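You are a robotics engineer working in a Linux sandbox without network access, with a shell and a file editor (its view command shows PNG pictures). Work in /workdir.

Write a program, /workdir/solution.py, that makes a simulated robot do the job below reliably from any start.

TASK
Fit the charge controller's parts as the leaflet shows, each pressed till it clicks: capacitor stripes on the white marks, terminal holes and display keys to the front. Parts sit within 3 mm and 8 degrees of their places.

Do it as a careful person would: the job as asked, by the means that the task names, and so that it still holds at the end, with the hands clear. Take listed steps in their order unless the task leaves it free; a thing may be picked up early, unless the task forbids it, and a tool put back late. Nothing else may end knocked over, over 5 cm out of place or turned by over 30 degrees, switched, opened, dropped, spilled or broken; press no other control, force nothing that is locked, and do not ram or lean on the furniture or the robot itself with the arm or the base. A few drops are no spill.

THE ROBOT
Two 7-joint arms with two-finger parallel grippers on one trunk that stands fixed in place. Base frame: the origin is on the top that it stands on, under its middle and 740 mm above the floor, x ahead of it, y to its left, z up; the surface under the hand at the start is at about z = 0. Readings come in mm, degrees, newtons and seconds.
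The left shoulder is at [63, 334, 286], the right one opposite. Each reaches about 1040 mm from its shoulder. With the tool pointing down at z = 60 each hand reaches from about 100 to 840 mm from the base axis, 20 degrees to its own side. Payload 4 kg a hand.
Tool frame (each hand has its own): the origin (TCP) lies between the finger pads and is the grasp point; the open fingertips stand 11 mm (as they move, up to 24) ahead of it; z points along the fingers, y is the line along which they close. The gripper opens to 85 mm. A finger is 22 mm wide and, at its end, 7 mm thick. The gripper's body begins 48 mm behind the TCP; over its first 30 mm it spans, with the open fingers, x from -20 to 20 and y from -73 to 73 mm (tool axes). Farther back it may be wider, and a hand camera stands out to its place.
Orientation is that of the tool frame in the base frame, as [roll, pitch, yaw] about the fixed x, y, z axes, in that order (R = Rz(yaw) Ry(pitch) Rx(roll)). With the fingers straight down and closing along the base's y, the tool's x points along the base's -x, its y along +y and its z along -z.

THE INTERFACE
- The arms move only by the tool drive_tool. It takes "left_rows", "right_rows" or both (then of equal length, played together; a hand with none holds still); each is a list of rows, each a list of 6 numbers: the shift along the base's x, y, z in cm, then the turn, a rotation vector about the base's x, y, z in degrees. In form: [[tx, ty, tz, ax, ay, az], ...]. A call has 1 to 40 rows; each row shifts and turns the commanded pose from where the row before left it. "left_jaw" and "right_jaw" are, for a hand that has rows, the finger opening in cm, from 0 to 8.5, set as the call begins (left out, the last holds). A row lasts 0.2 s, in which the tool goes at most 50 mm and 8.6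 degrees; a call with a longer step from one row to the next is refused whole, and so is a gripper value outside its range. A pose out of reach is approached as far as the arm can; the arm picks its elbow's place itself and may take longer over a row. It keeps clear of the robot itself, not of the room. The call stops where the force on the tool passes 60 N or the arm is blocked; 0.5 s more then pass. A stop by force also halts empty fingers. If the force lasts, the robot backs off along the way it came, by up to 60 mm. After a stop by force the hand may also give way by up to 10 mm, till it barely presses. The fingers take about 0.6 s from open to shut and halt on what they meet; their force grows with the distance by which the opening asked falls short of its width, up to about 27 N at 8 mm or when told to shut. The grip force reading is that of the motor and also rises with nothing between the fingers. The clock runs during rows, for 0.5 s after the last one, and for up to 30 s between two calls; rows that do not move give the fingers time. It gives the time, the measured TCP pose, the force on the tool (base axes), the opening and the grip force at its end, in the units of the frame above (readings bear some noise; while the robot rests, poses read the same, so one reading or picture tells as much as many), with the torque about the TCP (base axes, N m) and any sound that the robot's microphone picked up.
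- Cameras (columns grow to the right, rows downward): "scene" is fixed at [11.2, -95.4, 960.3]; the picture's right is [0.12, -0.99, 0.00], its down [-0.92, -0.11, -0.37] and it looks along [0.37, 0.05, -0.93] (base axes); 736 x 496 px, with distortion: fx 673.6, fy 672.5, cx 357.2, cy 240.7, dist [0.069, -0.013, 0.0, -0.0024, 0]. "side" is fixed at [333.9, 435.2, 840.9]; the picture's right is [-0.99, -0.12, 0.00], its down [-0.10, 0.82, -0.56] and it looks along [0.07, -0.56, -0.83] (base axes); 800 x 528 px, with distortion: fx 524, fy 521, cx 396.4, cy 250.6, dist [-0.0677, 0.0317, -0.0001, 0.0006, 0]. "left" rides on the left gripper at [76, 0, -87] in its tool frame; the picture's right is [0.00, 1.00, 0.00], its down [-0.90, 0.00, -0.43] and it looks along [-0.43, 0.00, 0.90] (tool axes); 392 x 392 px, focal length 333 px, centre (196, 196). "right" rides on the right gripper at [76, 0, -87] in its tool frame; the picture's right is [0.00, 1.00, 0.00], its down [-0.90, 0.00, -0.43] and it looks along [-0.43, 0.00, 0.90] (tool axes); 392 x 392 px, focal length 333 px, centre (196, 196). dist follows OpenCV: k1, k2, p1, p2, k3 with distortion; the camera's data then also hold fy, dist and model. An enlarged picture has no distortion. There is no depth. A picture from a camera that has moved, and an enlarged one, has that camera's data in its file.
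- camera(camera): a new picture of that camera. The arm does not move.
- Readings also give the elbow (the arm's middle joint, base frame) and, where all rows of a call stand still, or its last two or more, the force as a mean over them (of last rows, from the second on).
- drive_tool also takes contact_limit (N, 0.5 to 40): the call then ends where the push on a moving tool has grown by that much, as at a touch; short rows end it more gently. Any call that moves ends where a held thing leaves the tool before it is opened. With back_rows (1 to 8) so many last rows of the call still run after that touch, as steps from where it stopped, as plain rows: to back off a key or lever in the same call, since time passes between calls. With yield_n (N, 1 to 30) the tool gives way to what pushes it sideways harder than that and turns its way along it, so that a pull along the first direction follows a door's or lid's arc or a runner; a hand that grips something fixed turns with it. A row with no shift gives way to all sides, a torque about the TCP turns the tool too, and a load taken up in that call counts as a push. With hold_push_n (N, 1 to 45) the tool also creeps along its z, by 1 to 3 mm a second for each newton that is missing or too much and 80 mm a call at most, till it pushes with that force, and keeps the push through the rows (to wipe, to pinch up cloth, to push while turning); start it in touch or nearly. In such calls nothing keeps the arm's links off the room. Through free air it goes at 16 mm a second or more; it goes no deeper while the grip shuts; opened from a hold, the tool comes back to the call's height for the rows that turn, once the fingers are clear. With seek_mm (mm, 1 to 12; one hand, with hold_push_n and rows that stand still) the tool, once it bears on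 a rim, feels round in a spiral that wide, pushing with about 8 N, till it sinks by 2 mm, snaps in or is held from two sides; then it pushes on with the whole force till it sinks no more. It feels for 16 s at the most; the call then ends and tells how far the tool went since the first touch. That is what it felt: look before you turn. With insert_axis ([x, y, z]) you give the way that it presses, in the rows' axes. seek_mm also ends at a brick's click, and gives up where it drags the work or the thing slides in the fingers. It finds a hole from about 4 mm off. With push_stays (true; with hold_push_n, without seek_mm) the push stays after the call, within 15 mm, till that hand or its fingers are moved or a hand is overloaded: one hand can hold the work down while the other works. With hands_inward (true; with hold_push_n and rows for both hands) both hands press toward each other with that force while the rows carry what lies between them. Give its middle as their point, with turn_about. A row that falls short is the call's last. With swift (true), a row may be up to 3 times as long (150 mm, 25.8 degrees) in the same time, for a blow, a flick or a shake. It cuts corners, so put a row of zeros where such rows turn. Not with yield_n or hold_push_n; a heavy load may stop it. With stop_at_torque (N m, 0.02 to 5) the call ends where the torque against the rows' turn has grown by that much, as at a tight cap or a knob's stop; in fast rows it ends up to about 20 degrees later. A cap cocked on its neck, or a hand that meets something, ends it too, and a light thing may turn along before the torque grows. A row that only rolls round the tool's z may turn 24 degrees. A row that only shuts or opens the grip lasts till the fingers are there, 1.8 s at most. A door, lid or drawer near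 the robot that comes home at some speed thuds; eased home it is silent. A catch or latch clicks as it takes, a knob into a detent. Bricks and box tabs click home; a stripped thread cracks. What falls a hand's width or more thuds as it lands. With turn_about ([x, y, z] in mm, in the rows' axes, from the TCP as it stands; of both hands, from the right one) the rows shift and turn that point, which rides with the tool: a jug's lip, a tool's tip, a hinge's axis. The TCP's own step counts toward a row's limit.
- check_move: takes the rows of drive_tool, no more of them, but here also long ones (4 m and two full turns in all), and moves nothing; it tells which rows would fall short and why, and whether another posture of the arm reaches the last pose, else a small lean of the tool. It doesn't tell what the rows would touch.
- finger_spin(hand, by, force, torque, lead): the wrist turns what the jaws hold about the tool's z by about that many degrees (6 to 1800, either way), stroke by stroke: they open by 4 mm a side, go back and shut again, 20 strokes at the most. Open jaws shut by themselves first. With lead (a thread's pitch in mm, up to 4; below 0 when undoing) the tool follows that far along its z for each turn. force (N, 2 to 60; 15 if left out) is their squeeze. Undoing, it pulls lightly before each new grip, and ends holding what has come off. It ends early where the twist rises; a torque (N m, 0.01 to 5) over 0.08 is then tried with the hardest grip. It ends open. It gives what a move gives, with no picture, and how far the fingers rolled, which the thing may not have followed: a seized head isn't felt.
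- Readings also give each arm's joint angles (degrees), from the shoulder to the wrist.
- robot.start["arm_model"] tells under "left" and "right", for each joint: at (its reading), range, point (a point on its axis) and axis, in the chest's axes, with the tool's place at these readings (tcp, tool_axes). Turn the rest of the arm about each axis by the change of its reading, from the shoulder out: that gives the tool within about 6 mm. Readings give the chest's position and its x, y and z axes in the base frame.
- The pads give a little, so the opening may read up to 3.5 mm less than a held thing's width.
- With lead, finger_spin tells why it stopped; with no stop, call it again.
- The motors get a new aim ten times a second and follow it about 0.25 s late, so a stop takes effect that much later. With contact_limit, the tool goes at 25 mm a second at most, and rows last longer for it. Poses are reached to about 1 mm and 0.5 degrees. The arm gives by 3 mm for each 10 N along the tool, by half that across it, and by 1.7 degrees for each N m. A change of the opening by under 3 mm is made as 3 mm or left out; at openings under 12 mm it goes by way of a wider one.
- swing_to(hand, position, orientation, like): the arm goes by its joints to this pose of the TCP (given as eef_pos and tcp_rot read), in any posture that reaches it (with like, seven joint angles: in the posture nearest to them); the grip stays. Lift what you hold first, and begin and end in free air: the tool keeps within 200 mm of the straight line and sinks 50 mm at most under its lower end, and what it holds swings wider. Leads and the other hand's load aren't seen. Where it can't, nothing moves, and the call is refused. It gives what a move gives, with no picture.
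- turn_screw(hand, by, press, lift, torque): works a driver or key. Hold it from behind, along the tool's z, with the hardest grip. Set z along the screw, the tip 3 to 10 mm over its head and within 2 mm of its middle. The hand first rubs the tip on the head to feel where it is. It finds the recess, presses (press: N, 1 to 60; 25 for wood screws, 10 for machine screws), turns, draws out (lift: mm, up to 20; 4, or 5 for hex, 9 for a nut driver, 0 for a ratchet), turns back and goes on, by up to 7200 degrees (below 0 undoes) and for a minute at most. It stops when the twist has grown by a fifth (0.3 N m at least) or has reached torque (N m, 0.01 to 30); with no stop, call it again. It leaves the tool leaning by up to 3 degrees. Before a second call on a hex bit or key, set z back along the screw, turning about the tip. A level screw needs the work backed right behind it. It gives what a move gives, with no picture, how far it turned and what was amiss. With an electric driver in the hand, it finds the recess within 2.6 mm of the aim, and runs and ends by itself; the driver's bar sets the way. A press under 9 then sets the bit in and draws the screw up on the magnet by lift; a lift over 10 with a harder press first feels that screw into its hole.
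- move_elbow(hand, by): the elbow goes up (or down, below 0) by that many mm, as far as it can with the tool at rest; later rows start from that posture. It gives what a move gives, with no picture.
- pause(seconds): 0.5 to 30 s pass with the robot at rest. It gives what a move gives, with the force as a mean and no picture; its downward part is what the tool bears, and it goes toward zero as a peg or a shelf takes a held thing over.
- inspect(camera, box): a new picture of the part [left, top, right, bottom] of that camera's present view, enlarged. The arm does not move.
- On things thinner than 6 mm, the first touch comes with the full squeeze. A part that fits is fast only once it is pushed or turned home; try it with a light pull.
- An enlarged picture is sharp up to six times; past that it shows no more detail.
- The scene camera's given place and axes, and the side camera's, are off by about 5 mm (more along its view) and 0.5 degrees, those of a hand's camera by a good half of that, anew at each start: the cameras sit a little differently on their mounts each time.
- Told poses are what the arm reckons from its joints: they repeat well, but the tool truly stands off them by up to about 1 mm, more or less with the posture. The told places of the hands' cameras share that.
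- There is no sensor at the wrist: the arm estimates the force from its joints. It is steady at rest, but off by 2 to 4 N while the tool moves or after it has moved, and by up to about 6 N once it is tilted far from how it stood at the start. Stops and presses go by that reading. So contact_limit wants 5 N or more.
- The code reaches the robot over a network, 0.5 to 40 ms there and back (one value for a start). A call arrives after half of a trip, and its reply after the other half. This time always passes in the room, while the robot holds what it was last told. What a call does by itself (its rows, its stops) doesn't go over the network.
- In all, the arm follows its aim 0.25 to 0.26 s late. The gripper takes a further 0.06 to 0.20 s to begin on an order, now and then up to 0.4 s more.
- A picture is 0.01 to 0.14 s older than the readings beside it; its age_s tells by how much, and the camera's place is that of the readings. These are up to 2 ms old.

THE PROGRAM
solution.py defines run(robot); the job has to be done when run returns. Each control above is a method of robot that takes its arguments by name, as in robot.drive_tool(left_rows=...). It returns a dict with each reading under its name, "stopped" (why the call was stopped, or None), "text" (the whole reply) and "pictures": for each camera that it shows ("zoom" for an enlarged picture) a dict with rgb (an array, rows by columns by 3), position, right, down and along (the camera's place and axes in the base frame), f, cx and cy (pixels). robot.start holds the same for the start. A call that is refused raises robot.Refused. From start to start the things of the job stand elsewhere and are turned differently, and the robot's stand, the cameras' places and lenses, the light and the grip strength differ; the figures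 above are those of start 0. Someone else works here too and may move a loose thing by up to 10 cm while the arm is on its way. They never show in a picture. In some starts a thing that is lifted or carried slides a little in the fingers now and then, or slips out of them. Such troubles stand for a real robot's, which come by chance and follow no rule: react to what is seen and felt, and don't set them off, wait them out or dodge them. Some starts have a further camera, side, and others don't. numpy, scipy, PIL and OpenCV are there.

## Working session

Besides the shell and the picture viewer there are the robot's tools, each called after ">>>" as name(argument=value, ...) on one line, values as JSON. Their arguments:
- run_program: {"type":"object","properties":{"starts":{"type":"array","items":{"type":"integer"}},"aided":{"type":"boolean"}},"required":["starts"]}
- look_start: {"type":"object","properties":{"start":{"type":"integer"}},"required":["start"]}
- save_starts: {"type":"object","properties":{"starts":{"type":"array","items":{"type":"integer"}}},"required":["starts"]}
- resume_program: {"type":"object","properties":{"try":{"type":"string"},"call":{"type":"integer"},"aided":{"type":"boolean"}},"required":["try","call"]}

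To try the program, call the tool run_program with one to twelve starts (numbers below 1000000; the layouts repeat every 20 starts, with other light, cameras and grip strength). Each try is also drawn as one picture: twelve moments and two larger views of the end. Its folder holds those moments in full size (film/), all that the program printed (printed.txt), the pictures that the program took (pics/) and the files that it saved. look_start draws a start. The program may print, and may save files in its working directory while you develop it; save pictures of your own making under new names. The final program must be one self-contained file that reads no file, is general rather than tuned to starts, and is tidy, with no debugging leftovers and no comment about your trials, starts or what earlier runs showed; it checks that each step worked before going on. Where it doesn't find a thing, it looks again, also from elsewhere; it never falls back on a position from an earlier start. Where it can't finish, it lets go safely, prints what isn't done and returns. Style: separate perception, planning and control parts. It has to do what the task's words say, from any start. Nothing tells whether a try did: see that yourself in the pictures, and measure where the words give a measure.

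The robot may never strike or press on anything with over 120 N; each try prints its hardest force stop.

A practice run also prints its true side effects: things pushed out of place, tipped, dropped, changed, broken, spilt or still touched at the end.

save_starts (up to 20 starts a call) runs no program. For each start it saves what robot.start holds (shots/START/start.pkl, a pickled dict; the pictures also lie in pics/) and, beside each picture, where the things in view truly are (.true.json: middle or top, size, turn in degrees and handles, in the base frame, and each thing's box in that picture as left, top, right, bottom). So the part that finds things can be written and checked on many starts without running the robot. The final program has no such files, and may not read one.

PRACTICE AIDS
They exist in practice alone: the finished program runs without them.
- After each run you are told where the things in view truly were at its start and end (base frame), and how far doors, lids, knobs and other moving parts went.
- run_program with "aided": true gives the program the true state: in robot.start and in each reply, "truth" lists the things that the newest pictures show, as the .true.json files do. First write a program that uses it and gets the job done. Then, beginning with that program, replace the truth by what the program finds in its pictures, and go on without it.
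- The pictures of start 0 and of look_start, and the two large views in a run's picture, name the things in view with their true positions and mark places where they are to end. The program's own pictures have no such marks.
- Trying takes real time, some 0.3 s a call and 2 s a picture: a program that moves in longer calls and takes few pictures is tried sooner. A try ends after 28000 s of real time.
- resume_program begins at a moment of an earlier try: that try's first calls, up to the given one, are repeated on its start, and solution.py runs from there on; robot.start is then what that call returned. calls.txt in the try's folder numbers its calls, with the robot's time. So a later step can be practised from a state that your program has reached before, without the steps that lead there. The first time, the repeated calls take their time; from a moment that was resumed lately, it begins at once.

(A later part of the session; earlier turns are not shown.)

```bash
cd /workdir && ls && wc -l src/* && cat src/00_head.py src/10_geometry.py src/20_models.py
```

```text
V.pkl
an1.py
ba.py
ba2.py
dbg.py
dev.py
ds.py
e1.py
e2.py
e3.py
ed.py
exlib.py
exp1.py
exp2.py
exp3.py
exp4.py
exp5.py
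keep_013.py
log.txt
mock.py
pics
poses016.pkl
runs
shots
sm.py
solution.py
src
start0
t1.py
t10.py
t11.py
t12.py
t13.py
t14.py
t15.py
t16.py
t17.py
t18.py
t19.py
t2.py
t20.py
t21.py
t22.py
t23.py
t3.py
t4.py
t5.py
t6.py
t7.py
t8.py
t9.py
tr.py
tr2.py
u1.py
u10.py
u11.py
u2.py
u3.py
u4.py
u5.py
u6.py
u7.py
u8.py
u9.py
w1.py
w2.py
w3.py
w4.py
w5.py
w6.py
w7.py
w8.py
   17 src/00_head.py
  262 src/10_geometry.py
  203 src/20_models.py
   58 src/30_perception.py
  140 src/31_edges.py
   64 src/32_search.py
   23 src/33_calib.py
   43 src/33_ground.py
  163 src/33_loose.py
  141 src/34_bench.py
   74 src/40_plan.py
   74 src/41_kin.py
  291 src/42_grasp.py
  145 src/50_arm.py
  299 src/60_job.py
 1997 total
"""Fits the parts of a charge controller onto its board, in the leaflet's order.

The file has five parts: geometry, the models of the things, perception,
planning and control. Lengths are in mm, angles in degrees, forces in N.
A pose is a 4 x 4 matrix that maps a thing's own frame into the base frame.
"""
from contextlib import suppress
from dataclasses import dataclass, replace
from functools import lru_cache
from itertools import islice, product

import cv2
import numpy as np
from scipy.ndimage import gaussian_filter1d
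from scipy.optimize import least_squares
from scipy.spatial.transform import Rotation


# ==========================================================================
# Geometry
# ==========================================================================

UP = np.array([0.0, 0.0, 1.0])


def shift(x=0.0, y=0.0, z=0.0):
    pose = np.eye(4)
    pose[:3, 3] = x, y, z
    return pose


def turn(x=0.0, y=0.0, z=0.0):
    """The pose that turns by the rotation vector (x, y, z)."""
    pose = np.eye(4)
    pose[:3, :3] = cv2.Rodrigues(np.radians([x, y, z], dtype=float))[0]
    return pose


def nudge(step):
    """The pose for six numbers: a shift and a rotation vector."""
    return shift(*step[:3]) @ turn(*step[3:])


def inverse(pose):
    back = np.eye(4)
    back[:3, :3] = pose[:3, :3].T
    back[:3, 3] = -pose[:3, :3].T @ pose[:3, 3]
    return back


def carry(pose, points):
    return np.asarray(points, float) @ pose[:3, :3].T + pose[:3, 3]


def rotation_vector(matrix):
    return Rotation.from_matrix(matrix[:3, :3]).as_rotvec(degrees=True)


def offset(start, end):
    """The six numbers that nudge `start` into `end`, in the axes of `start`."""
    between = inverse(start) @ end
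    return np.r_[between[:3, 3], rotation_vector(between)]


def dot(a, b):
    return np.einsum("...i,...i->...", a, b)


def length(vectors):
    return np.sqrt(dot(vectors, vectors))


def unit(vectors):
    return vectors / np.maximum(length(vectors), 1e-9)[..., None]


def heading(pose):
    """The direction of the pose's x axis, seen from above."""
    return float(np.degrees(np.arctan2(pose[1, 0], pose[0, 0])))


def lean(pose):
    """The angle between the pose's z axis and the vertical."""
    return float(np.degrees(np.arccos(np.clip(pose[2, 2], -1, 1))))


def wrapped(angle, period=360.0):
    return (angle + period / 2) % period - period / 2


def lattice(xs, ys, zs, spacing):
    axes = [np.linspace(low, high, int((high - low) / spacing) + 2) for low, high in (xs, ys, zs)]
    return np.array(np.meshgrid(*axes)).reshape(3, -1).T


@dataclass
class Solid:
    """A box, or a cylinder round its z axis. A very thin one is a print; a stroke is a print's outline alone."""
    pose: np.ndarray
    half: np.ndarray
    colour: tuple
    round: bool = False
    bevel: float = 0.0
    weight: float = 1.0
    stroke: bool = False

    def corners(self):
        """Points whose hull is the solid."""
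        angles = np.radians(np.arange(0, 360, 22.5) if self.round else (45, 135, 225, 315))
        rim = np.c_[np.cos(angles), np.sin(angles)] * (1.0 if self.round else 2 ** 0.5)
        return carry(self.pose, [self.half * (x, y, z) for x, y in rim for z in (-1, 1)])


PRINT = 0.02


def box(middle, size, colour, bevel=0.0, weight=1.0, turned=(0, 0, 0)):
    return Solid(shift(*middle) @ turn(*turned), np.array(size) / 2, colour, False, bevel, weight)


def block(x, y, bottom, top, width, depth, colour, bevel=0.0, weight=1.0):
    return box((x, y, (bottom + top) / 2), (width, depth, top - bottom), colour, bevel, weight)


def post(x, y, bottom, top, diameter, colour, bevel=0.0, weight=1.0):
    half = np.array([diameter, diameter, top - bottom]) / 2
    return Solid(shift(x, y, (bottom + top) / 2), half, colour, True, bevel, weight)


def patch(x, y, z, width, depth, colour, weight=1.0):
    return block(x, y, z, z + PRINT, width, depth, colour, 0.0, weight)


def spot(x, y, z, diameter, colour, weight=1.0):
    return post(x, y, z, z + PRINT, diameter, colour, 0.0, weight)


def stroke(solid):
    solid.stroke = True
    return solid


def beneath(solid):
    return replace(solid, pose=turn(x=180) @ solid.pose)


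def edge_samples(solid, spacing):
    """Points on a solid's edges: rows of point, tangent and the two faces' normals."""
    core = np.maximum(solid.half - solid.bevel, 0.0)
    flat = solid.half[2] < PRINT
    ends = (1,) if flat else (1, -1)
    axes, rows = np.eye(3), []

    def along(half):
        count = max(int(round(2 * half / spacing)), 1)
        return ((np.arange(count) + 0.5) / count * 2 - 1)[:, None] * max(half - 0.3, 0.0)

    if solid.round:
        count = int(max(2 * np.pi * solid.half[0] / spacing, min(6 * solid.half[0], 12)))
        angle = (np.arange(count) + 0.5) * 2 * np.pi / count
        radial = np.c_[np.cos(angle), np.sin(angle), np.zeros(count)]
        for end in ends:
            rows.append((radial * core[0] + end * core[2] * UP, np.cross(UP, radial), end * UP, radial))
        if solid.half[2] > 1:
            for sense in (1, -1):
                rows.append((along(core[2]) * UP, sense * UP, np.zeros(3), np.zeros(3)))
    else:
        for run, first, second in ((0, 2, 1), (1, 2, 0), (2, 0, 1)):
            if run == 2 and solid.half[2] < 1:
                continue
            for one in (ends if first == 2 else (1, -1)):
                for other in (1, -1):
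                    corner = one * core[first] * axes[first] + other * core[second] * axes[second]
                    rows.append((corner + along(core[run]) * axes[run], axes[run],
                                 one * axes[first], other * axes[second]))
    samples = np.concatenate([np.stack(np.broadcast_arrays(*row), axis=1) for row in rows])
    samples = samples @ solid.pose[:3, :3].T
    samples[:, 0] += solid.pose[:3, 3]
    return samples


class Shape:
    """A rigid thing made of solids."""

    def __init__(self, solids, spacing=1.0):
        self.solids = solids
        self.poses = np.array([s.pose for s in solids])
        self.halves = np.array([s.half for s in solids])
        self.rounds = np.array([s.round for s in solids])
        self.bevels = np.array([s.bevel for s in solids])
        self.strokes = np.array([s.stroke for s in solids])
        self.colours = np.array([s.colour for s in solids], float)
        self.hulls = [s.corners() for s in solids if s.half[2] > PRINT]
        self.corners = np.concatenate(self.hulls)
        edged = [i for i, s in enumerate(solids) if s.weight > 0]
        samples = [edge_samples(solids[i], spacing) for i in edged]
        self.edges = np.concatenate(samples + [np.zeros((0, 4, 3))])
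        self.owners = np.repeat(edged, [len(s) for s in samples]).astype(int)
        self.weights = np.array([s.weight for s in solids])[self.owners]

    def outline(self, eye):
        """The edges that face an eye, all in the shape's frame.

        Gives points, tangents, the samples' numbers, and which of them lie
        between two faces in view.
        """
        point, tangent, first, second = np.moveaxis(self.edges, 1, 0)
        sight = unit(eye - point)
        across = unit(np.cross(tangent, sight))
        flank = ~first.any(axis=1)
        faces = (dot(first, sight) > 0.02).astype(int) + (dot(second, sight) > 0.02)
        flat = self.halves[self.owners, 2] < PRINT
        bevel = self.bevels[self.owners]
        outward = np.where(flat[:, None], second, first + second)
        away = across * np.where(flank | (dot(across, outward) > 0), 1, -1)[:, None]
        reach = np.where(flank, self.halves[self.owners, 0], bevel)
        bulge = np.where((faces == 2)[:, None], unit(first + second), away)
        seen = np.where(flat, dot(first, sight) > 0.15, flank | (faces > 0))
        index = np.flatnonzero(seen)
        crease = (faces == 2) & ~flat
        return (point + bulge * reach[:, None])[index], tangent[index], index, crease[index]


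class Scene:
    """Shapes at their poses, to cast rays at."""

    def __init__(self, placed):
        filled = ~np.concatenate([shape.strokes for shape, _ in placed])
        self.poses = np.concatenate([pose @ shape.poses for shape, pose in placed])[filled]
        self.halves, self.rounds, self.bevels, self.colours = (
            np.concatenate([getattr(shape, name) for shape, _ in placed])[filled]
            for name in ("halves", "rounds", "bevels", "colours"))
        self.things = np.repeat(np.arange(len(placed)), [len(shape.solids) for shape, _ in placed])[filled]

    def cast(self, eyes, rays, shrink=0.0):
        """For each ray: the distance to the first hit, the solid's number (or -1), the normal."""
        eyes = np.broadcast_to(eyes, rays.shape)
        middles = self.poses[:, :3, 3]
        ahead = rays @ middles.T - dot(eyes, rays)[:, None]
        apart = dot(middles, middles) - 2 * eyes @ middles.T + dot(eyes, eyes)[:, None]
        ray, solid = np.nonzero(apart - ahead ** 2 < dot(self.halves, self.halves) + 0.01)
        axes = self.poses[solid, :3, :3]
        origin = np.einsum("nij,ni->nj", axes, eyes[ray] - middles[solid])
        way = np.einsum("nij,ni->nj", axes, rays[ray])
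        way[np.abs(way) < 1e-9] = 1e-9
        half = np.maximum(self.halves[solid] - shrink * self.bevels[solid, None], PRINT / 2)
        slack = half / np.abs(way)
        enter, leave = -origin / way - slack, -origin / way + slack
        curved = self.rounds[solid]
        a, b = dot(way[curved, :2], way[curved, :2]), dot(origin[curved, :2], way[curved, :2])
        room = b ** 2 - a * (dot(origin[curved, :2], origin[curved, :2]) - half[curved, 0] ** 2)
        width = np.where(room > 0, np.sqrt(np.abs(room)), -1.0) / a
        enter[curved, :2], leave[curved, :2] = (-b / a - width)[:, None], (-b / a + width)[:, None]
        depth = enter.max(axis=1)
        hits = np.flatnonzero((depth < leave.min(axis=1)) & (depth > 0))
        hits = hits[np.argsort(-depth[hits])]
        face = enter[hits].argmax(axis=1)
        normal = -np.sign(way[hits]) * np.eye(3)[face]
        side = curved[hits] & (face < 2)
        normal[side] = unit((origin[hits] + depth[hits, None] * way[hits])[side] * (1, 1, 0))
        distance, number, normals = np.full(len(rays), np.inf), np.full(len(rays), -1), np.zeros(rays.shape)
        distance[ray[hits]], number[ray[hits]] = depth[hits], solid[hits]
        normals[ray[hits]] = np.einsum("nij,nj->ni", axes[hits], normal)
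        return distance, number, normals

    def buries(self, shape, pose):
        """Whether a shape at that pose would lie largely within these, or under the table."""
        points = carry(pose, (shape.corners + shape.corners.mean(axis=0)) / 2)
        local = np.einsum("sij,psi->psj", self.poses[:, :3, :3], points[:, None] - self.poses[:, :3, 3])
        inside = (np.abs(local) < self.halves).all(axis=2) & ~(self.rounds & (length(local[..., :2]) > self.halves[:, 0]))
        return (inside.any(axis=1) | (points[:, 2] < 0)).mean() > 0.3

    def paint(self, eyes, rays):
        """The colour that each ray meets, roughly shaded, and the shape's number (or -1)."""
        _, number, normal = self.cast(eyes, rays, shrink=0.25)
        colour = self.colours[number] * (0.62 + 0.38 * normal[:, 2:])
        colour[number < 0] = TABLE
        return colour, np.where(number < 0, -1, self.things[number])


# ==========================================================================
# Models. The board's and the trays' frames have x to the right, y to the
# back and z up, with the origin in the top face. A part's frame has the same
# axes when it is fitted, with the origin under the middle of its body.
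# ==========================================================================

TABLE, FOAM, STEEL = (32, 78, 75), (160, 160, 157), (150, 155, 150)
LACQUER, WHITE, GOLD, BLACK = (48, 120, 80), (200, 202, 198), (175, 155, 80), (38, 38, 37)
RED, YELLOW, ORANGE = (180, 48, 42), (198, 166, 30), (202, 112, 42)
GREEN, GREY, BLUE, NAVY = (76, 152, 76), (124, 129, 129), (54, 92, 155), (45, 54, 98)
COPPER, SCREEN, SHADE = (170, 116, 42), (142, 161, 106), (85, 88, 88)

BOARD_HEIGHT = 30.0
TRAY_HEIGHT = 12.0


def board_solids():
    solids = [block(-1, 0, -4, -PRINT, 196, 120, LACQUER, weight=0.3)]
    for side in (1, -1):
        solids += [block(-1 + side * 97.5, 0, -30, 11, 7, 127, STEEL, 0.5, 0.0),
                   block(-1 + side * 107, 0, -30, -27, 40, 127, STEEL, 0.5, 0.0)]
    for x, y, width, depth in ((27, 40, 25.8, 19.8), (69, 40, 25.8, 19.8), (-71, 0, 30.7, 14.7),
                               (-29, 0, 30.7, 14.7), (13, 0, 27.7, 15.8), (65, 0, 45.7, 29.8)):
        solids.append(stroke(patch(x, y, 0, width, depth, WHITE)))
    solids.append(stroke(spot(60, -42, 0, 15.9, WHITE)))
    for x in (-77, -46, -15):
        solids.append(stroke(spot(x, 40, 0, 19.5, WHITE)))
        for angle in range(-45, 46, 15):
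            middle = carry(shift(x, 40, 0.06) @ turn(z=angle), (-7.3, 0, 0))
            solids.append(box(middle, (10.6, 3.6, PRINT), WHITE, weight=0.0, turned=(0, 0, angle)))
    holes = [(x + d, 40) for x in (-77, -46, -15) for d in (-5, 5)]
    holes += [(x + d, 0) for x in (-71, -29) for d in (-11, 5, 11)]
    holes += [(5, 0), (21, 0), (56.2, -42), (63.8, -42)]
    for x, y in holes:
        solids += [stroke(spot(x, y, 0.09, 4.25, GOLD)), spot(x, y, 0.09, 5.2, GOLD, 0.0), spot(x, y, 0.12, 3.15, BLACK, 0.0)]
    for x, colour in ((-79, GREEN), (-52, GREY), (-25, BLUE)):
        solids += [block(x, -42, 0, 10, 23, 13, colour, 0.5, 0.3),
                   patch(x, -42, 10, 17.2, 6.8, tuple(0.45 * np.array(colour)), 0.0)]
    for x, colour in ((7, RED), (35, YELLOW)):
        solids += [patch(x, -42, 0, 25.8, 20, colour), block(x, -42, 0, 10, 23, 9, BLACK, 0.5, 0.3)]
    solids.append(block(65, 0, 0, 8, 24, 5.8, BLACK, 0.4, 0.3))
    solids += [post(65 + x, y, 0, 8, 4, WHITE, 0.0, 0.3) for x in (-18, 18) for y in (-10.5, 10.5)]
    solids += [block(84, -42, 0, 7, 12, 12, STEEL, 0.3, 0.3), post(84, -42, 7, 19.5, 6, STEEL, 0.7, 0.0)]
    for x in (27, 69):
        solids += [block(x, 40, 0, 10, 10, 4.5, BLACK, 0.3, 0.3), block(x, 40, 10, 16, 10, 2.5, STEEL, 0.5, 0.0)]
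    return solids


def pins(places, length=4.0):
    return [post(x, 0, -length, 0, 1.8, STEEL, 0.4, 0.8) for x in places]


def fuse_solids(colour):
    blades = [block(x, 0, -6, 0, 5, 1.2, STEEL, 0.3, 0.3) for x in (-4.6, 4.6)]
    return [block(0, 0, 0, 13, 19, 5, colour, 0.5), patch(0, 0, 13, 6, 3.5, tuple(0.6 * np.array(colour)), 0.0)] + blades


def terminal_solids(colour):
    solids = [block(0, 0, 0, 13.6, 20, 13, colour, 0.6), block(0, 0, -7, 0, 16.6, 6.2, colour, 0.5, 0.3)]
    for x in (-5, 5):
        solids += [post(x, 1.2, 13.6, 14.0, 4.8, STEEL, 0.0, 0.3),
                   box((x, -6.5, 6), (6, 6, PRINT), BLACK, turned=(90, 0, 0))]
    return solids


def relay_solids():
    return [block(0, 0, 0, 22, 29, 12.7, ORANGE, 0.6), patch(-10.5, 0, 22, 5, 9, BLACK)] + pins((-11, 5, 11))


def capacitor_solids():
    solids = [post(0, 0, 0, 30, 18, NAVY, 1.0), spot(0, 0, 30, 13.8, WHITE)]
    for angle in (-24, 0, 24):
        middle = carry(turn(z=angle), (-7.75, 0, 15.1))
        solids.append(box(middle, (2.6, 3.7, 29.9), WHITE, 0.2, 1.0, (0, 0, angle)))
    return solids + pins((-5, 5))


def buzzer_solids():
    return [post(0, 0, 0, 10, 14, BLACK, 0.5), spot(0, 0, 10, 3, GOLD, 2.0)] + pins((-3.8, 3.8))


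def knob_solids():
    return [post(0, 0, 0, 14.6, 16.6, STEEL, 0.8, 0.3), spot(0, 0, 15, 14.8, STEEL), beneath(spot(0, 0, 0, 7.5, SHADE))]


def heat_sink_solids():
    fins = [block(3.8 * i, 0, 0, 26, 1.3, 18, BLACK) for i in range(-3, 4)]
    return fins + [block(0, 0, 0, 26, 16, 9, BLACK), block(0, 0, 0, 26, 23, 2, BLACK), beneath(patch(0, 0, 0, 10.8, 5.3, (2, 2, 2)))]


def choke_solids():
    solids = [block(0, 0, 0, 3, 26, 14, BLACK, 0.4)]
    for angle in range(0, 360, 20):
        ring = shift(z=16) @ turn(y=angle) @ shift(x=8.7)
        solids.append(Solid(ring, np.array([4.4, 4.4, 2.3]), COPPER, True, 0.0, 0.15))
    return solids + pins((-8, 8))


def display_solids():
    solids = [block(0, 0, 0, 1.6, 44, 28, BLUE), block(0, 3.5, 1.6, 9, 40, 19, BLACK, 0.4),
              patch(0, 3.5, 9, 36.4, 15.4, SCREEN), block(0, 0, -6, 0, 18, 1.5, BLACK, 0.0, 0.0)]
    return solids + [post(x, -10, 1.6, 5.5, 4.5, WHITE) for x in (-12, 0, 12)]


BOARD = Shape(board_solids(), spacing=1.5)


@dataclass(eq=False)
class Kind:
    """A kind of part.

    size: of its body, where fingers can grip it. lead: how far it travels into
    its seat. tips: the fingertips' height over the body's underside when it
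    stands. period: the smallest turn after which it fits again. stiff: its seat
    grips it all the way in.
    """
    name: str
    shape: Shape
    size: tuple
    lead: float
    tips: float
    period: float
    stiff: bool = False

    @property
    def round(self):
        return self.shape.solids[0].round

    def middle(self, pose):
        return carry(pose, (0, 0, self.size[2] / 2))

    def turns(self, pose):
        """The poses that are as good as this one."""
        return [pose @ turn(z=angle) for angle in np.arange(0, 360, self.period)]


RED_FUSE = Kind("red fuse", Shape(fuse_solids(RED), 0.7), (19, 5, 13), 6, 2.5, 180, stiff=True)
YELLOW_FUSE = Kind("yellow fuse", Shape(fuse_solids(YELLOW), 0.7), (19, 5, 13), 6, 2.5, 180, stiff=True)
BUZZER = Kind("buzzer", Shape(buzzer_solids(), 0.7), (14, 14, 10), 4, 2, 180)
DISPLAY = Kind("display module", Shape(display_solids()), (40, 19, 9), 6, 3.5, 360, stiff=True)
GREEN_BLOCK = Kind("green terminal block", Shape(terminal_solids(GREEN)), (20, 13, 14), 7, 3, 360)
GREY_BLOCK = Kind("grey terminal block", Shape(terminal_solids(GREY)), (20, 13, 14), 7, 3, 360)
BLUE_BLOCK = Kind("blue terminal block", Shape(terminal_solids(BLUE)), (20, 13, 14), 7, 3, 360)
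KNOB = Kind("menu knob", Shape(knob_solids(), 0.7), (17, 17, 15), 9, 3, 180)
RELAY = Kind("relay", Shape(relay_solids()), (29, 12.7, 22), 4, 5, 360)
CHOKE = Kind("ring choke", Shape(choke_solids()), (26, 9, 29), 4, 6, 180)
HEAT_SINK = Kind("heat sink", Shape(heat_sink_solids(), 1.5), (24, 18, 26), 16, 11, 180)
CAPACITOR = Kind("capacitor", Shape(capacitor_solids()), (18, 18, 30), 4, 10, 360)

# The leaflet's steps in their order: each part with its seat on the board.
LEAFLET = (
    (RED_FUSE, (7, -42, 10)), (YELLOW_FUSE, (35, -42, 10)),
    (BUZZER, (60, -42, 0)),
    (DISPLAY, (65, 0, 8)),
    (GREEN_BLOCK, (-79, -42, 10)), (GREY_BLOCK, (-52, -42, 10)), (BLUE_BLOCK, (-25, -42, 10)),
    (KNOB, (84, -42, 10.4)),
    (RELAY, (-71, 0, 0)), (RELAY, (-29, 0, 0)),
    (CHOKE, (13, 0, 0)),
    (HEAT_SINK, (27, 40, 0)), (HEAT_SINK, (69, 40, 0)),
    (CAPACITOR, (-77, 40, 0)), (CAPACITOR, (-46, 40, 0)), (CAPACITOR, (-15, 40, 0)),
)

# The kit's two trays: each part with its slot and the way it is packed.
PACKING = (
    ((CAPACITOR, -50, 55, 0), (CAPACITOR, 0, 55, 180),
     (RELAY, -50, 0, 0), (GREY_BLOCK, 0, 0, 0), (RELAY, 50, 0, 180),
     (BLUE_BLOCK, -50, -55, 0), (YELLOW_FUSE, 0, -55, 0), (GREEN_BLOCK, 50, -55, 180)),
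    ((CAPACITOR, -50, 55, 0), (HEAT_SINK, 0, 55, 0), (HEAT_SINK, 50, 55, 0),
     (CHOKE, -50, 0, 0), (DISPLAY, 50, 0, 0),
     (BUZZER, -50, -55, 0), (RED_FUSE, 0, -55, 0), (KNOB, 50, -55, 0)),
)


def tray_shape(packing):
    """A foam tray with a slot for each part's pins."""
    solids = [block(0, 0, -TRAY_HEIGHT, 0, 148, 148, FOAM, 1.5, 0.4)]
    for kind, x, y, _ in packing:
        feet = kind.shape.corners[kind.shape.corners[:, 2] < -1]
        if len(feet):
            solids.append(patch(x, y, 0, *np.ptp(feet[:, :2], axis=0) * (1, 1.1) + (1.2, 0.6), BLACK))
    return Shape(solids, spacing=1.5)


CAMERA_MOUNT = shift(76, 0, -87) @ turn(y=-25.45) @ turn(z=90)


def fingertip(opening):
    """How far the fingertips stand ahead of the TCP."""
    link = 57.15
    return 24.3 - link + np.sqrt(link ** 2 - (opening / 2 - 5.7) ** 2)


def gripper_shape(opening):
    """The fingers in the tool's frame."""
    tip, solids = fingertip(opening), []
    for side in (1, -1):
        solids += [block(0, side * (opening / 2 + 0.6), tip - 37.5, tip - 3, 22, 1.6, BLACK, weight=0.0),
                   block(0, side * (opening / 2 + 4.2), tip - 37.5, tip - 3, 22, 5.6, (100, 102, 102), weight=0.0),
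                   block(0, side * (opening / 2 + 10.5), tip - 37.5, tip - 6, 18, 7, BLACK, weight=0.0),
                   block(0, side * (opening / 2 + 21), -70, tip - 34, 39, 39, BLACK, weight=0.0)]
    return Shape(solids)
```

```bash
cd /workdir && cat src/30_perception.py src/31_edges.py src/32_search.py
```

```text
# ==========================================================================
# Perception
# ==========================================================================

class View:
    """A picture with its camera's pose and lens."""

    def __init__(self, picture, correction=np.eye(4)):
        self.rgb = np.asarray(picture["rgb"], np.float32)
        axes = np.array([picture["right"], picture["down"], picture["along"]], float).T
        self.told = shift(*picture["position"])
        self.told[:3, :3] = Rotation.from_matrix(axes).as_matrix()
        self.pose = self.told @ correction
        self.focal = np.array([picture["f"], picture.get("fy", picture["f"])], float)
        self.centre = np.array([picture["cx"], picture["cy"]], float) - 0.5
        self.dist = np.array(picture.get("dist", np.zeros(5)), float)
        self.size = np.array(self.rgb.shape[1::-1])

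    @property
    def eye(self):
        return self.pose[:3, 3]

    @property
    def tool(self):
        """For a hand's camera: the tool's pose as the picture was taken."""
        return self.told @ inverse(CAMERA_MOUNT)

    def scale(self, pose):
        """Pixels to the mm at a pose."""
        return self.focal[0] / np.linalg.norm(pose[:3, 3] - self.eye)

    def project(self, points):
        local = (np.asarray(points, float) - self.eye) @ self.pose[:3, :3]
        flat = local[..., :2] / np.maximum(local[..., 2:], 1.0)
        if self.dist.any():
            k1, k2, p1, p2, k3 = self.dist
            x, y = np.moveaxis(flat, -1, 0)
            r2 = np.minimum(x * x + y * y, 1.0)
            gain = 1 + r2 * (k1 + r2 * (k2 + r2 * k3))
            flat = np.stack([x * gain + 2 * p1 * x * y + p2 * (r2 + 2 * x * x),
                             y * gain + p1 * (r2 + 2 * y * y) + 2 * p2 * x * y], axis=-1)
        return flat * self.focal + self.centre

    def rays(self, pixels):
        flat = (np.asarray(pixels, float) - self.centre) / self.focal
        if self.dist.any():
            flat = cv2.undistortPoints(flat.reshape(-1, 1, 2), np.eye(3), self.dist).reshape(flat.shape)
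        return unit(np.concatenate([flat, np.ones_like(flat[..., :1])], axis=-1)) @ self.pose[:3, :3].T

    def inside(self, pixels, margin=0.0):
        return ((pixels >= margin) & (pixels <= self.size - 1 - margin)).all(axis=-1)

    def sample(self, pixels):
        """The colours at a two-dimensional array of pixels."""
        return cv2.remap(self.rgb, pixels.astype(np.float32), None, cv2.INTER_LINEAR,
                         borderMode=cv2.BORDER_REPLICATE)


OPPONENT = np.array([[0.29, 0.29, 0.29], [0.71, -0.71, 0.0], [0.41, 0.41, -0.82]]).T


class Outline:
    """The edges of a shape that a picture should show, with the change of colour across each."""

    def __init__(self, view, shape, pose, scene):
        points, tangents, index, crease = shape.outline(carry(inverse(pose), view.eye))
        world = carry(pose, points)
        keep = np.flatnonzero(view.inside(view.project(world), 4))
        depth = np.linalg.norm(world[keep] - view.eye, axis=1)
        keep = keep[scene.cast(view.eye, unit(world[keep] - view.eye), shrink=0.5)[0] > depth - 0.5]
        self.view, self.scale = view, view.scale(pose)
        self.points, self.pixels = points[keep], view.project(world[keep])
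        self.runs = unit(view.project(carry(pose, self.points + 0.1 * tangents[keep])) - self.pixels)
        self.normals = self.runs[:, ::-1] * (1, -1)

        gap = max(0.3 * self.scale, 0.6)
        sides = np.concatenate([self.pixels - gap * self.normals, self.pixels + gap * self.normals])
        colours, things = scene.paint(view.eye, view.rays(sides))
        before, behind = np.split(colours, 2)
        border = np.not_equal(*np.split(things, 2))
        owners = shape.owners[index[keep]]
        own = shape.colours[owners]
        self.strokes = shape.strokes[owners]
        alone = np.minimum(length(before - own), length(behind - own)) > 40
        line = 0.5 * (own - LACQUER) * (alone | (shape.halves[owners, 0] < 3))[:, None]
        contrast = np.where(self.strokes[:, None], line, behind - before) @ OPPONENT
        strength = length(contrast)
        shiny = (own == STEEL).all(axis=1)
        self.sense = unit(contrast) * ((length(contrast * (0.4, 1, 1)) > 22) & ~shiny)[:, None]
        self.faint = np.clip(0.15 * strength, 4, 10)
        notable = np.clip(strength / 25 + shiny, border * (before + behind).min(axis=1) / 500, 1)
        self.expected = shape.weights[index[keep]] * np.where(crease[keep], 0.3, 1.0) * notable

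    def response(self, slopes):
        """How strongly the slopes of colour (points, trials, channels) speak for each edge."""
        size = length(slopes)
        agree = np.maximum(dot(slopes, self.sense[:, None]), 0)
        return np.where(self.sense.any(axis=1)[:, None], agree ** 2 / np.maximum(size, 1e-3), size)

    def trace(self, reach):
        """Finds each edge in the picture, within `reach` mm of where it should be."""
        self.found, self.weights = self.pixels, self.expected
        if not len(self.points):
            return self
        width = max(reach * self.scale, 1.5)
        step = max(0.5, width / 24)
        sharp, soft = max(0.7, step) / step, max(0.3 * self.scale, 0.7, step) / step
        margin = int(2.5 * soft) + 1
        steps = np.arange(-int(width / step) - margin - 1, int(width / step) + margin + 2) * step
        line = self.pixels[:, None] + steps[:, None] * self.normals[:, None]
        profile = sum(self.view.sample(line + s * 0.3 * self.scale * self.runs[:, None]) for s in (-1, 0, 1))
        profile = (profile - profile.mean(axis=1, keepdims=True)) / 3 @ OPPONENT
        slopes = np.where(self.strokes[:, None, None], -3 * soft ** 2 * gaussian_filter1d(profile, soft, 1, order=2),
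                          2.5 * sharp * gaussian_filter1d(profile, sharp, 1, order=1))
        score, steps = self.response(slopes[:, margin:-margin]), steps[margin:-margin]
        peak = (score[:, 1:-1] >= score[:, :-2]) & (score[:, 1:-1] > score[:, 2:])
        rating = peak * score[:, 1:-1] * np.exp(-0.5 * (steps[1:-1] / width) ** 2)
        best, row = rating.argmax(axis=1) + 1, np.arange(len(score))
        low, top, high = (score[row, best + d] for d in (-1, 0, 1))
        fine = np.clip(0.5 * (low - high) / np.minimum(low - 2 * top + high, -1e-6), -0.5, 0.5)
        self.found = self.pixels + (steps[best] + fine * step)[:, None] * self.normals
        self.weights = self.expected * rating.any(axis=1) * np.clip((top - 1.5) / self.faint, 0, 1)
        return self

    def misses(self, pose):
        """How far, in pixels, each point lies off its traced edge with the shape at that pose."""
        return dot(self.view.project(carry(pose, self.points)) - self.found, self.normals)

    def rate(self, poses, blur):
        """For each of many poses near its own: the weight of the outline that falls on fitting edges."""
        if not len(self.points):
            return np.zeros(len(poses))
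        sigma = max(blur * self.scale, 0.7)
        smooth = cv2.GaussianBlur((self.view.rgb @ OPPONENT).astype(np.float32), (0, 0), sigma)
        world = np.einsum("kij,nj->nki", poses[:, :3, :3], self.points) + poses[:, :3, 3]
        pixels = self.view.project(world).astype(np.float32)
        right, down = (cv2.remap(cv2.Sobel(smooth, -1, *order, scale=2.5 * sigma / 8), pixels, None, cv2.INTER_LINEAR)
                       for order in ((1, 0), (0, 1)))
        across, along = (right * way[:, :1, None] + down * way[:, 1:, None] for way in (self.normals, self.runs))
        response = np.maximum(self.response(across) - length(along), 0)
        return self.expected @ (response / (response + self.faint[:, None]))


def trials(pose, *ranges, axes=np.eye(4)):
    """A pose, varied by all combinations of the values given for three shifts and three turns in those axes."""
    steps = np.array(np.meshgrid(*ranges), float).reshape(6, -1).T.reshape(-1, 2, 3) @ axes[:3, :3].T
    poses = np.tile(pose, (len(steps), 1, 1))
    poses[:, :3, :3] = Rotation.from_rotvec(steps[:, 1], degrees=True).as_matrix() @ pose[:3, :3]
    poses[:, :3, 3] += steps[:, 0]
    return poses


def span(reach, step):
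    return np.arange(-round(reach / step), round(reach / step) + 1) * step


def best_trial(views, shape, pose, poses, others, blur=0.4):
    """Of many poses near `pose`, the one at which the shape's outline best falls on the pictures' edges."""
    scene = Scene([(shape, pose), *others])
    return poses[sum(Outline(view, shape, pose, scene).rate(poses, blur) for view in views).argmax()]


@dataclass
class Fit:
    """A fitted pose; how much of the expected outline bears it out, and how much was in view."""
    pose: np.ndarray
    support: float
    extent: float
    outlines: list


def fit_pose(views, shape, guess, spread, others=(), reaches=(1.0, 0.5), axes=np.eye(4)):
    """Moves a shape from `guess` till its edges lie on those of the pictures.

    `spread` is how far it may go (three shifts and three turns in those
    axes); `others` are the shapes round it, with their poses.
    """
    pose, into_axes = guess, np.kron(np.eye(2), axes[:3, :3].T @ guess[:3, :3])
    stiffness = into_axes.T @ np.diag(1 / np.maximum(spread, 1e-3) ** 2) @ into_axes
    for reach in reaches:
        scene = Scene([(shape, pose), *others])
        outlines = [Outline(view, shape, pose, scene).trace(reach) for view in views]
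        for cut in (1.2, 0.8, 0.6):
            matrix, pull = stiffness.copy(), stiffness @ offset(pose, guess)
            for outline in outlines:
                miss = outline.misses(pose)
                slopes = np.stack([outline.misses(pose @ nudge(0.01 * e)) - miss for e in np.eye(6)], 1) / 0.01
                trust = np.maximum(1 - (miss / max(cut * reach * outline.scale, 1.2)) ** 2, 0) ** 2
                weight = outline.weights * trust / max(1.0, 0.25 * outline.scale) ** 2
                matrix += slopes.T @ (weight[:, None] * slopes)
                pull -= slopes.T @ (weight * miss)
            pose = pose @ nudge(np.linalg.solve(matrix, pull))
    extent = sum(outline.expected.sum() for outline in outlines)
    borne = sum(outline.weights[np.abs(outline.misses(pose)) < max(0.35 * outline.scale, 0.8)].sum()
                for outline in outlines)
    return Fit(pose, borne / max(extent, 1e-6), extent, outlines)


def level_grid(middle, radius, cell):
    """The points of a level square round `middle`: rows run along y, columns along x."""
    steps = np.arange(-int(radius / cell), int(radius / cell) + 1) * cell
    x, y = np.meshgrid(steps, steps)
    return np.stack([x, y, np.zeros_like(x)], axis=-1) + middle


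def flattened(view, grid, cell):
    """The picture as it falls on a level grid; what it doesn't show is taken as table."""
    pixels = view.project(grid)
    blur = 0.4 * cell * view.focal[0] / np.linalg.norm(grid.mean(axis=(0, 1)) - view.eye)
    colours = cv2.remap(cv2.GaussianBlur(view.rgb, (0, 0), max(blur, 0.3)), pixels.astype(np.float32), None,
                        cv2.INTER_LINEAR)
    colours[~view.inside(pixels)] = TABLE
    return colours


def likeness(colours):
    """Colours in the form in which they are compared: brightness counts less than hue."""
    return cv2.GaussianBlur((np.sqrt(colours) * 12 @ OPPONENT).astype(np.float32), (0, 0), 0.7)


def search(view, placed, middle, radius, headings, cell, margin=8.0):
    """Finds the level pose, within `radius` of `middle`, at which a group of shapes looks most like the picture.

    Gives the correlation and the pose.
    """
    middle = np.asarray(middle, float)
    size = max(np.abs(carry(pose, shape.edges[:, 0])[:, :2]).max() for shape, pose in placed) * 1.42 + margin
    window, area = level_grid(middle, size, cell), level_grid(middle, int(size / cell) * cell + radius, cell)
    picture = likeness(flattened(view, area, cell))
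    rays = unit(window - view.eye).reshape(-1, 3)
    rim = cv2.getStructuringElement(cv2.MORPH_ELLIPSE, (2 * int(margin / cell) + 1,) * 2)
    best = -1.0, shift(*middle)
    for angle in headings:
        pose = shift(*middle) @ turn(z=angle)
        colours, number = Scene([(shape, pose @ at) for shape, at in placed]).paint(view.eye, rays)
        mask = cv2.dilate((number >= 0).reshape(window.shape[:2]).astype(np.uint8), rim)
        scores = correlation(picture, likeness(colours.reshape(window.shape)), mask)
        row, column = np.unravel_index(scores.argmax(), scores.shape)
        if scores[row, column] > best[0]:
            half = len(window) // 2
            best = float(scores[row, column]), shift(*area[row + half, column + half]) @ turn(z=angle)
    return best


def correlation(picture, template, mask):
    """The normalised correlation of a masked template; flat regions score low."""
    mask = mask.astype(np.float32)
    count = mask.sum()
    template = (template - (template * mask[..., None]).sum(axis=(0, 1)) / count) * mask[..., None]
    power = float((template ** 2).sum())
    spread = cv2.matchTemplate((picture ** 2).sum(axis=2), mask, cv2.TM_CCORR)
    for channel in cv2.split(picture):
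        spread -= cv2.matchTemplate(channel, mask, cv2.TM_CCORR) ** 2 / count
    return cv2.matchTemplate(picture, template, cv2.TM_CCORR) / np.sqrt(power * np.maximum(spread, 0.25 * power))


def locate(view, placed, middle, radius, headings):
    """A coarse search for a large thing, then a finer one."""
    _, pose = search(view, placed, middle, radius, headings, 4.0, 12.0)
    return search(view, placed, pose[:3, 3], 8.0, heading(pose) + np.arange(-6, 6.1, 1.5), 2.0)
```

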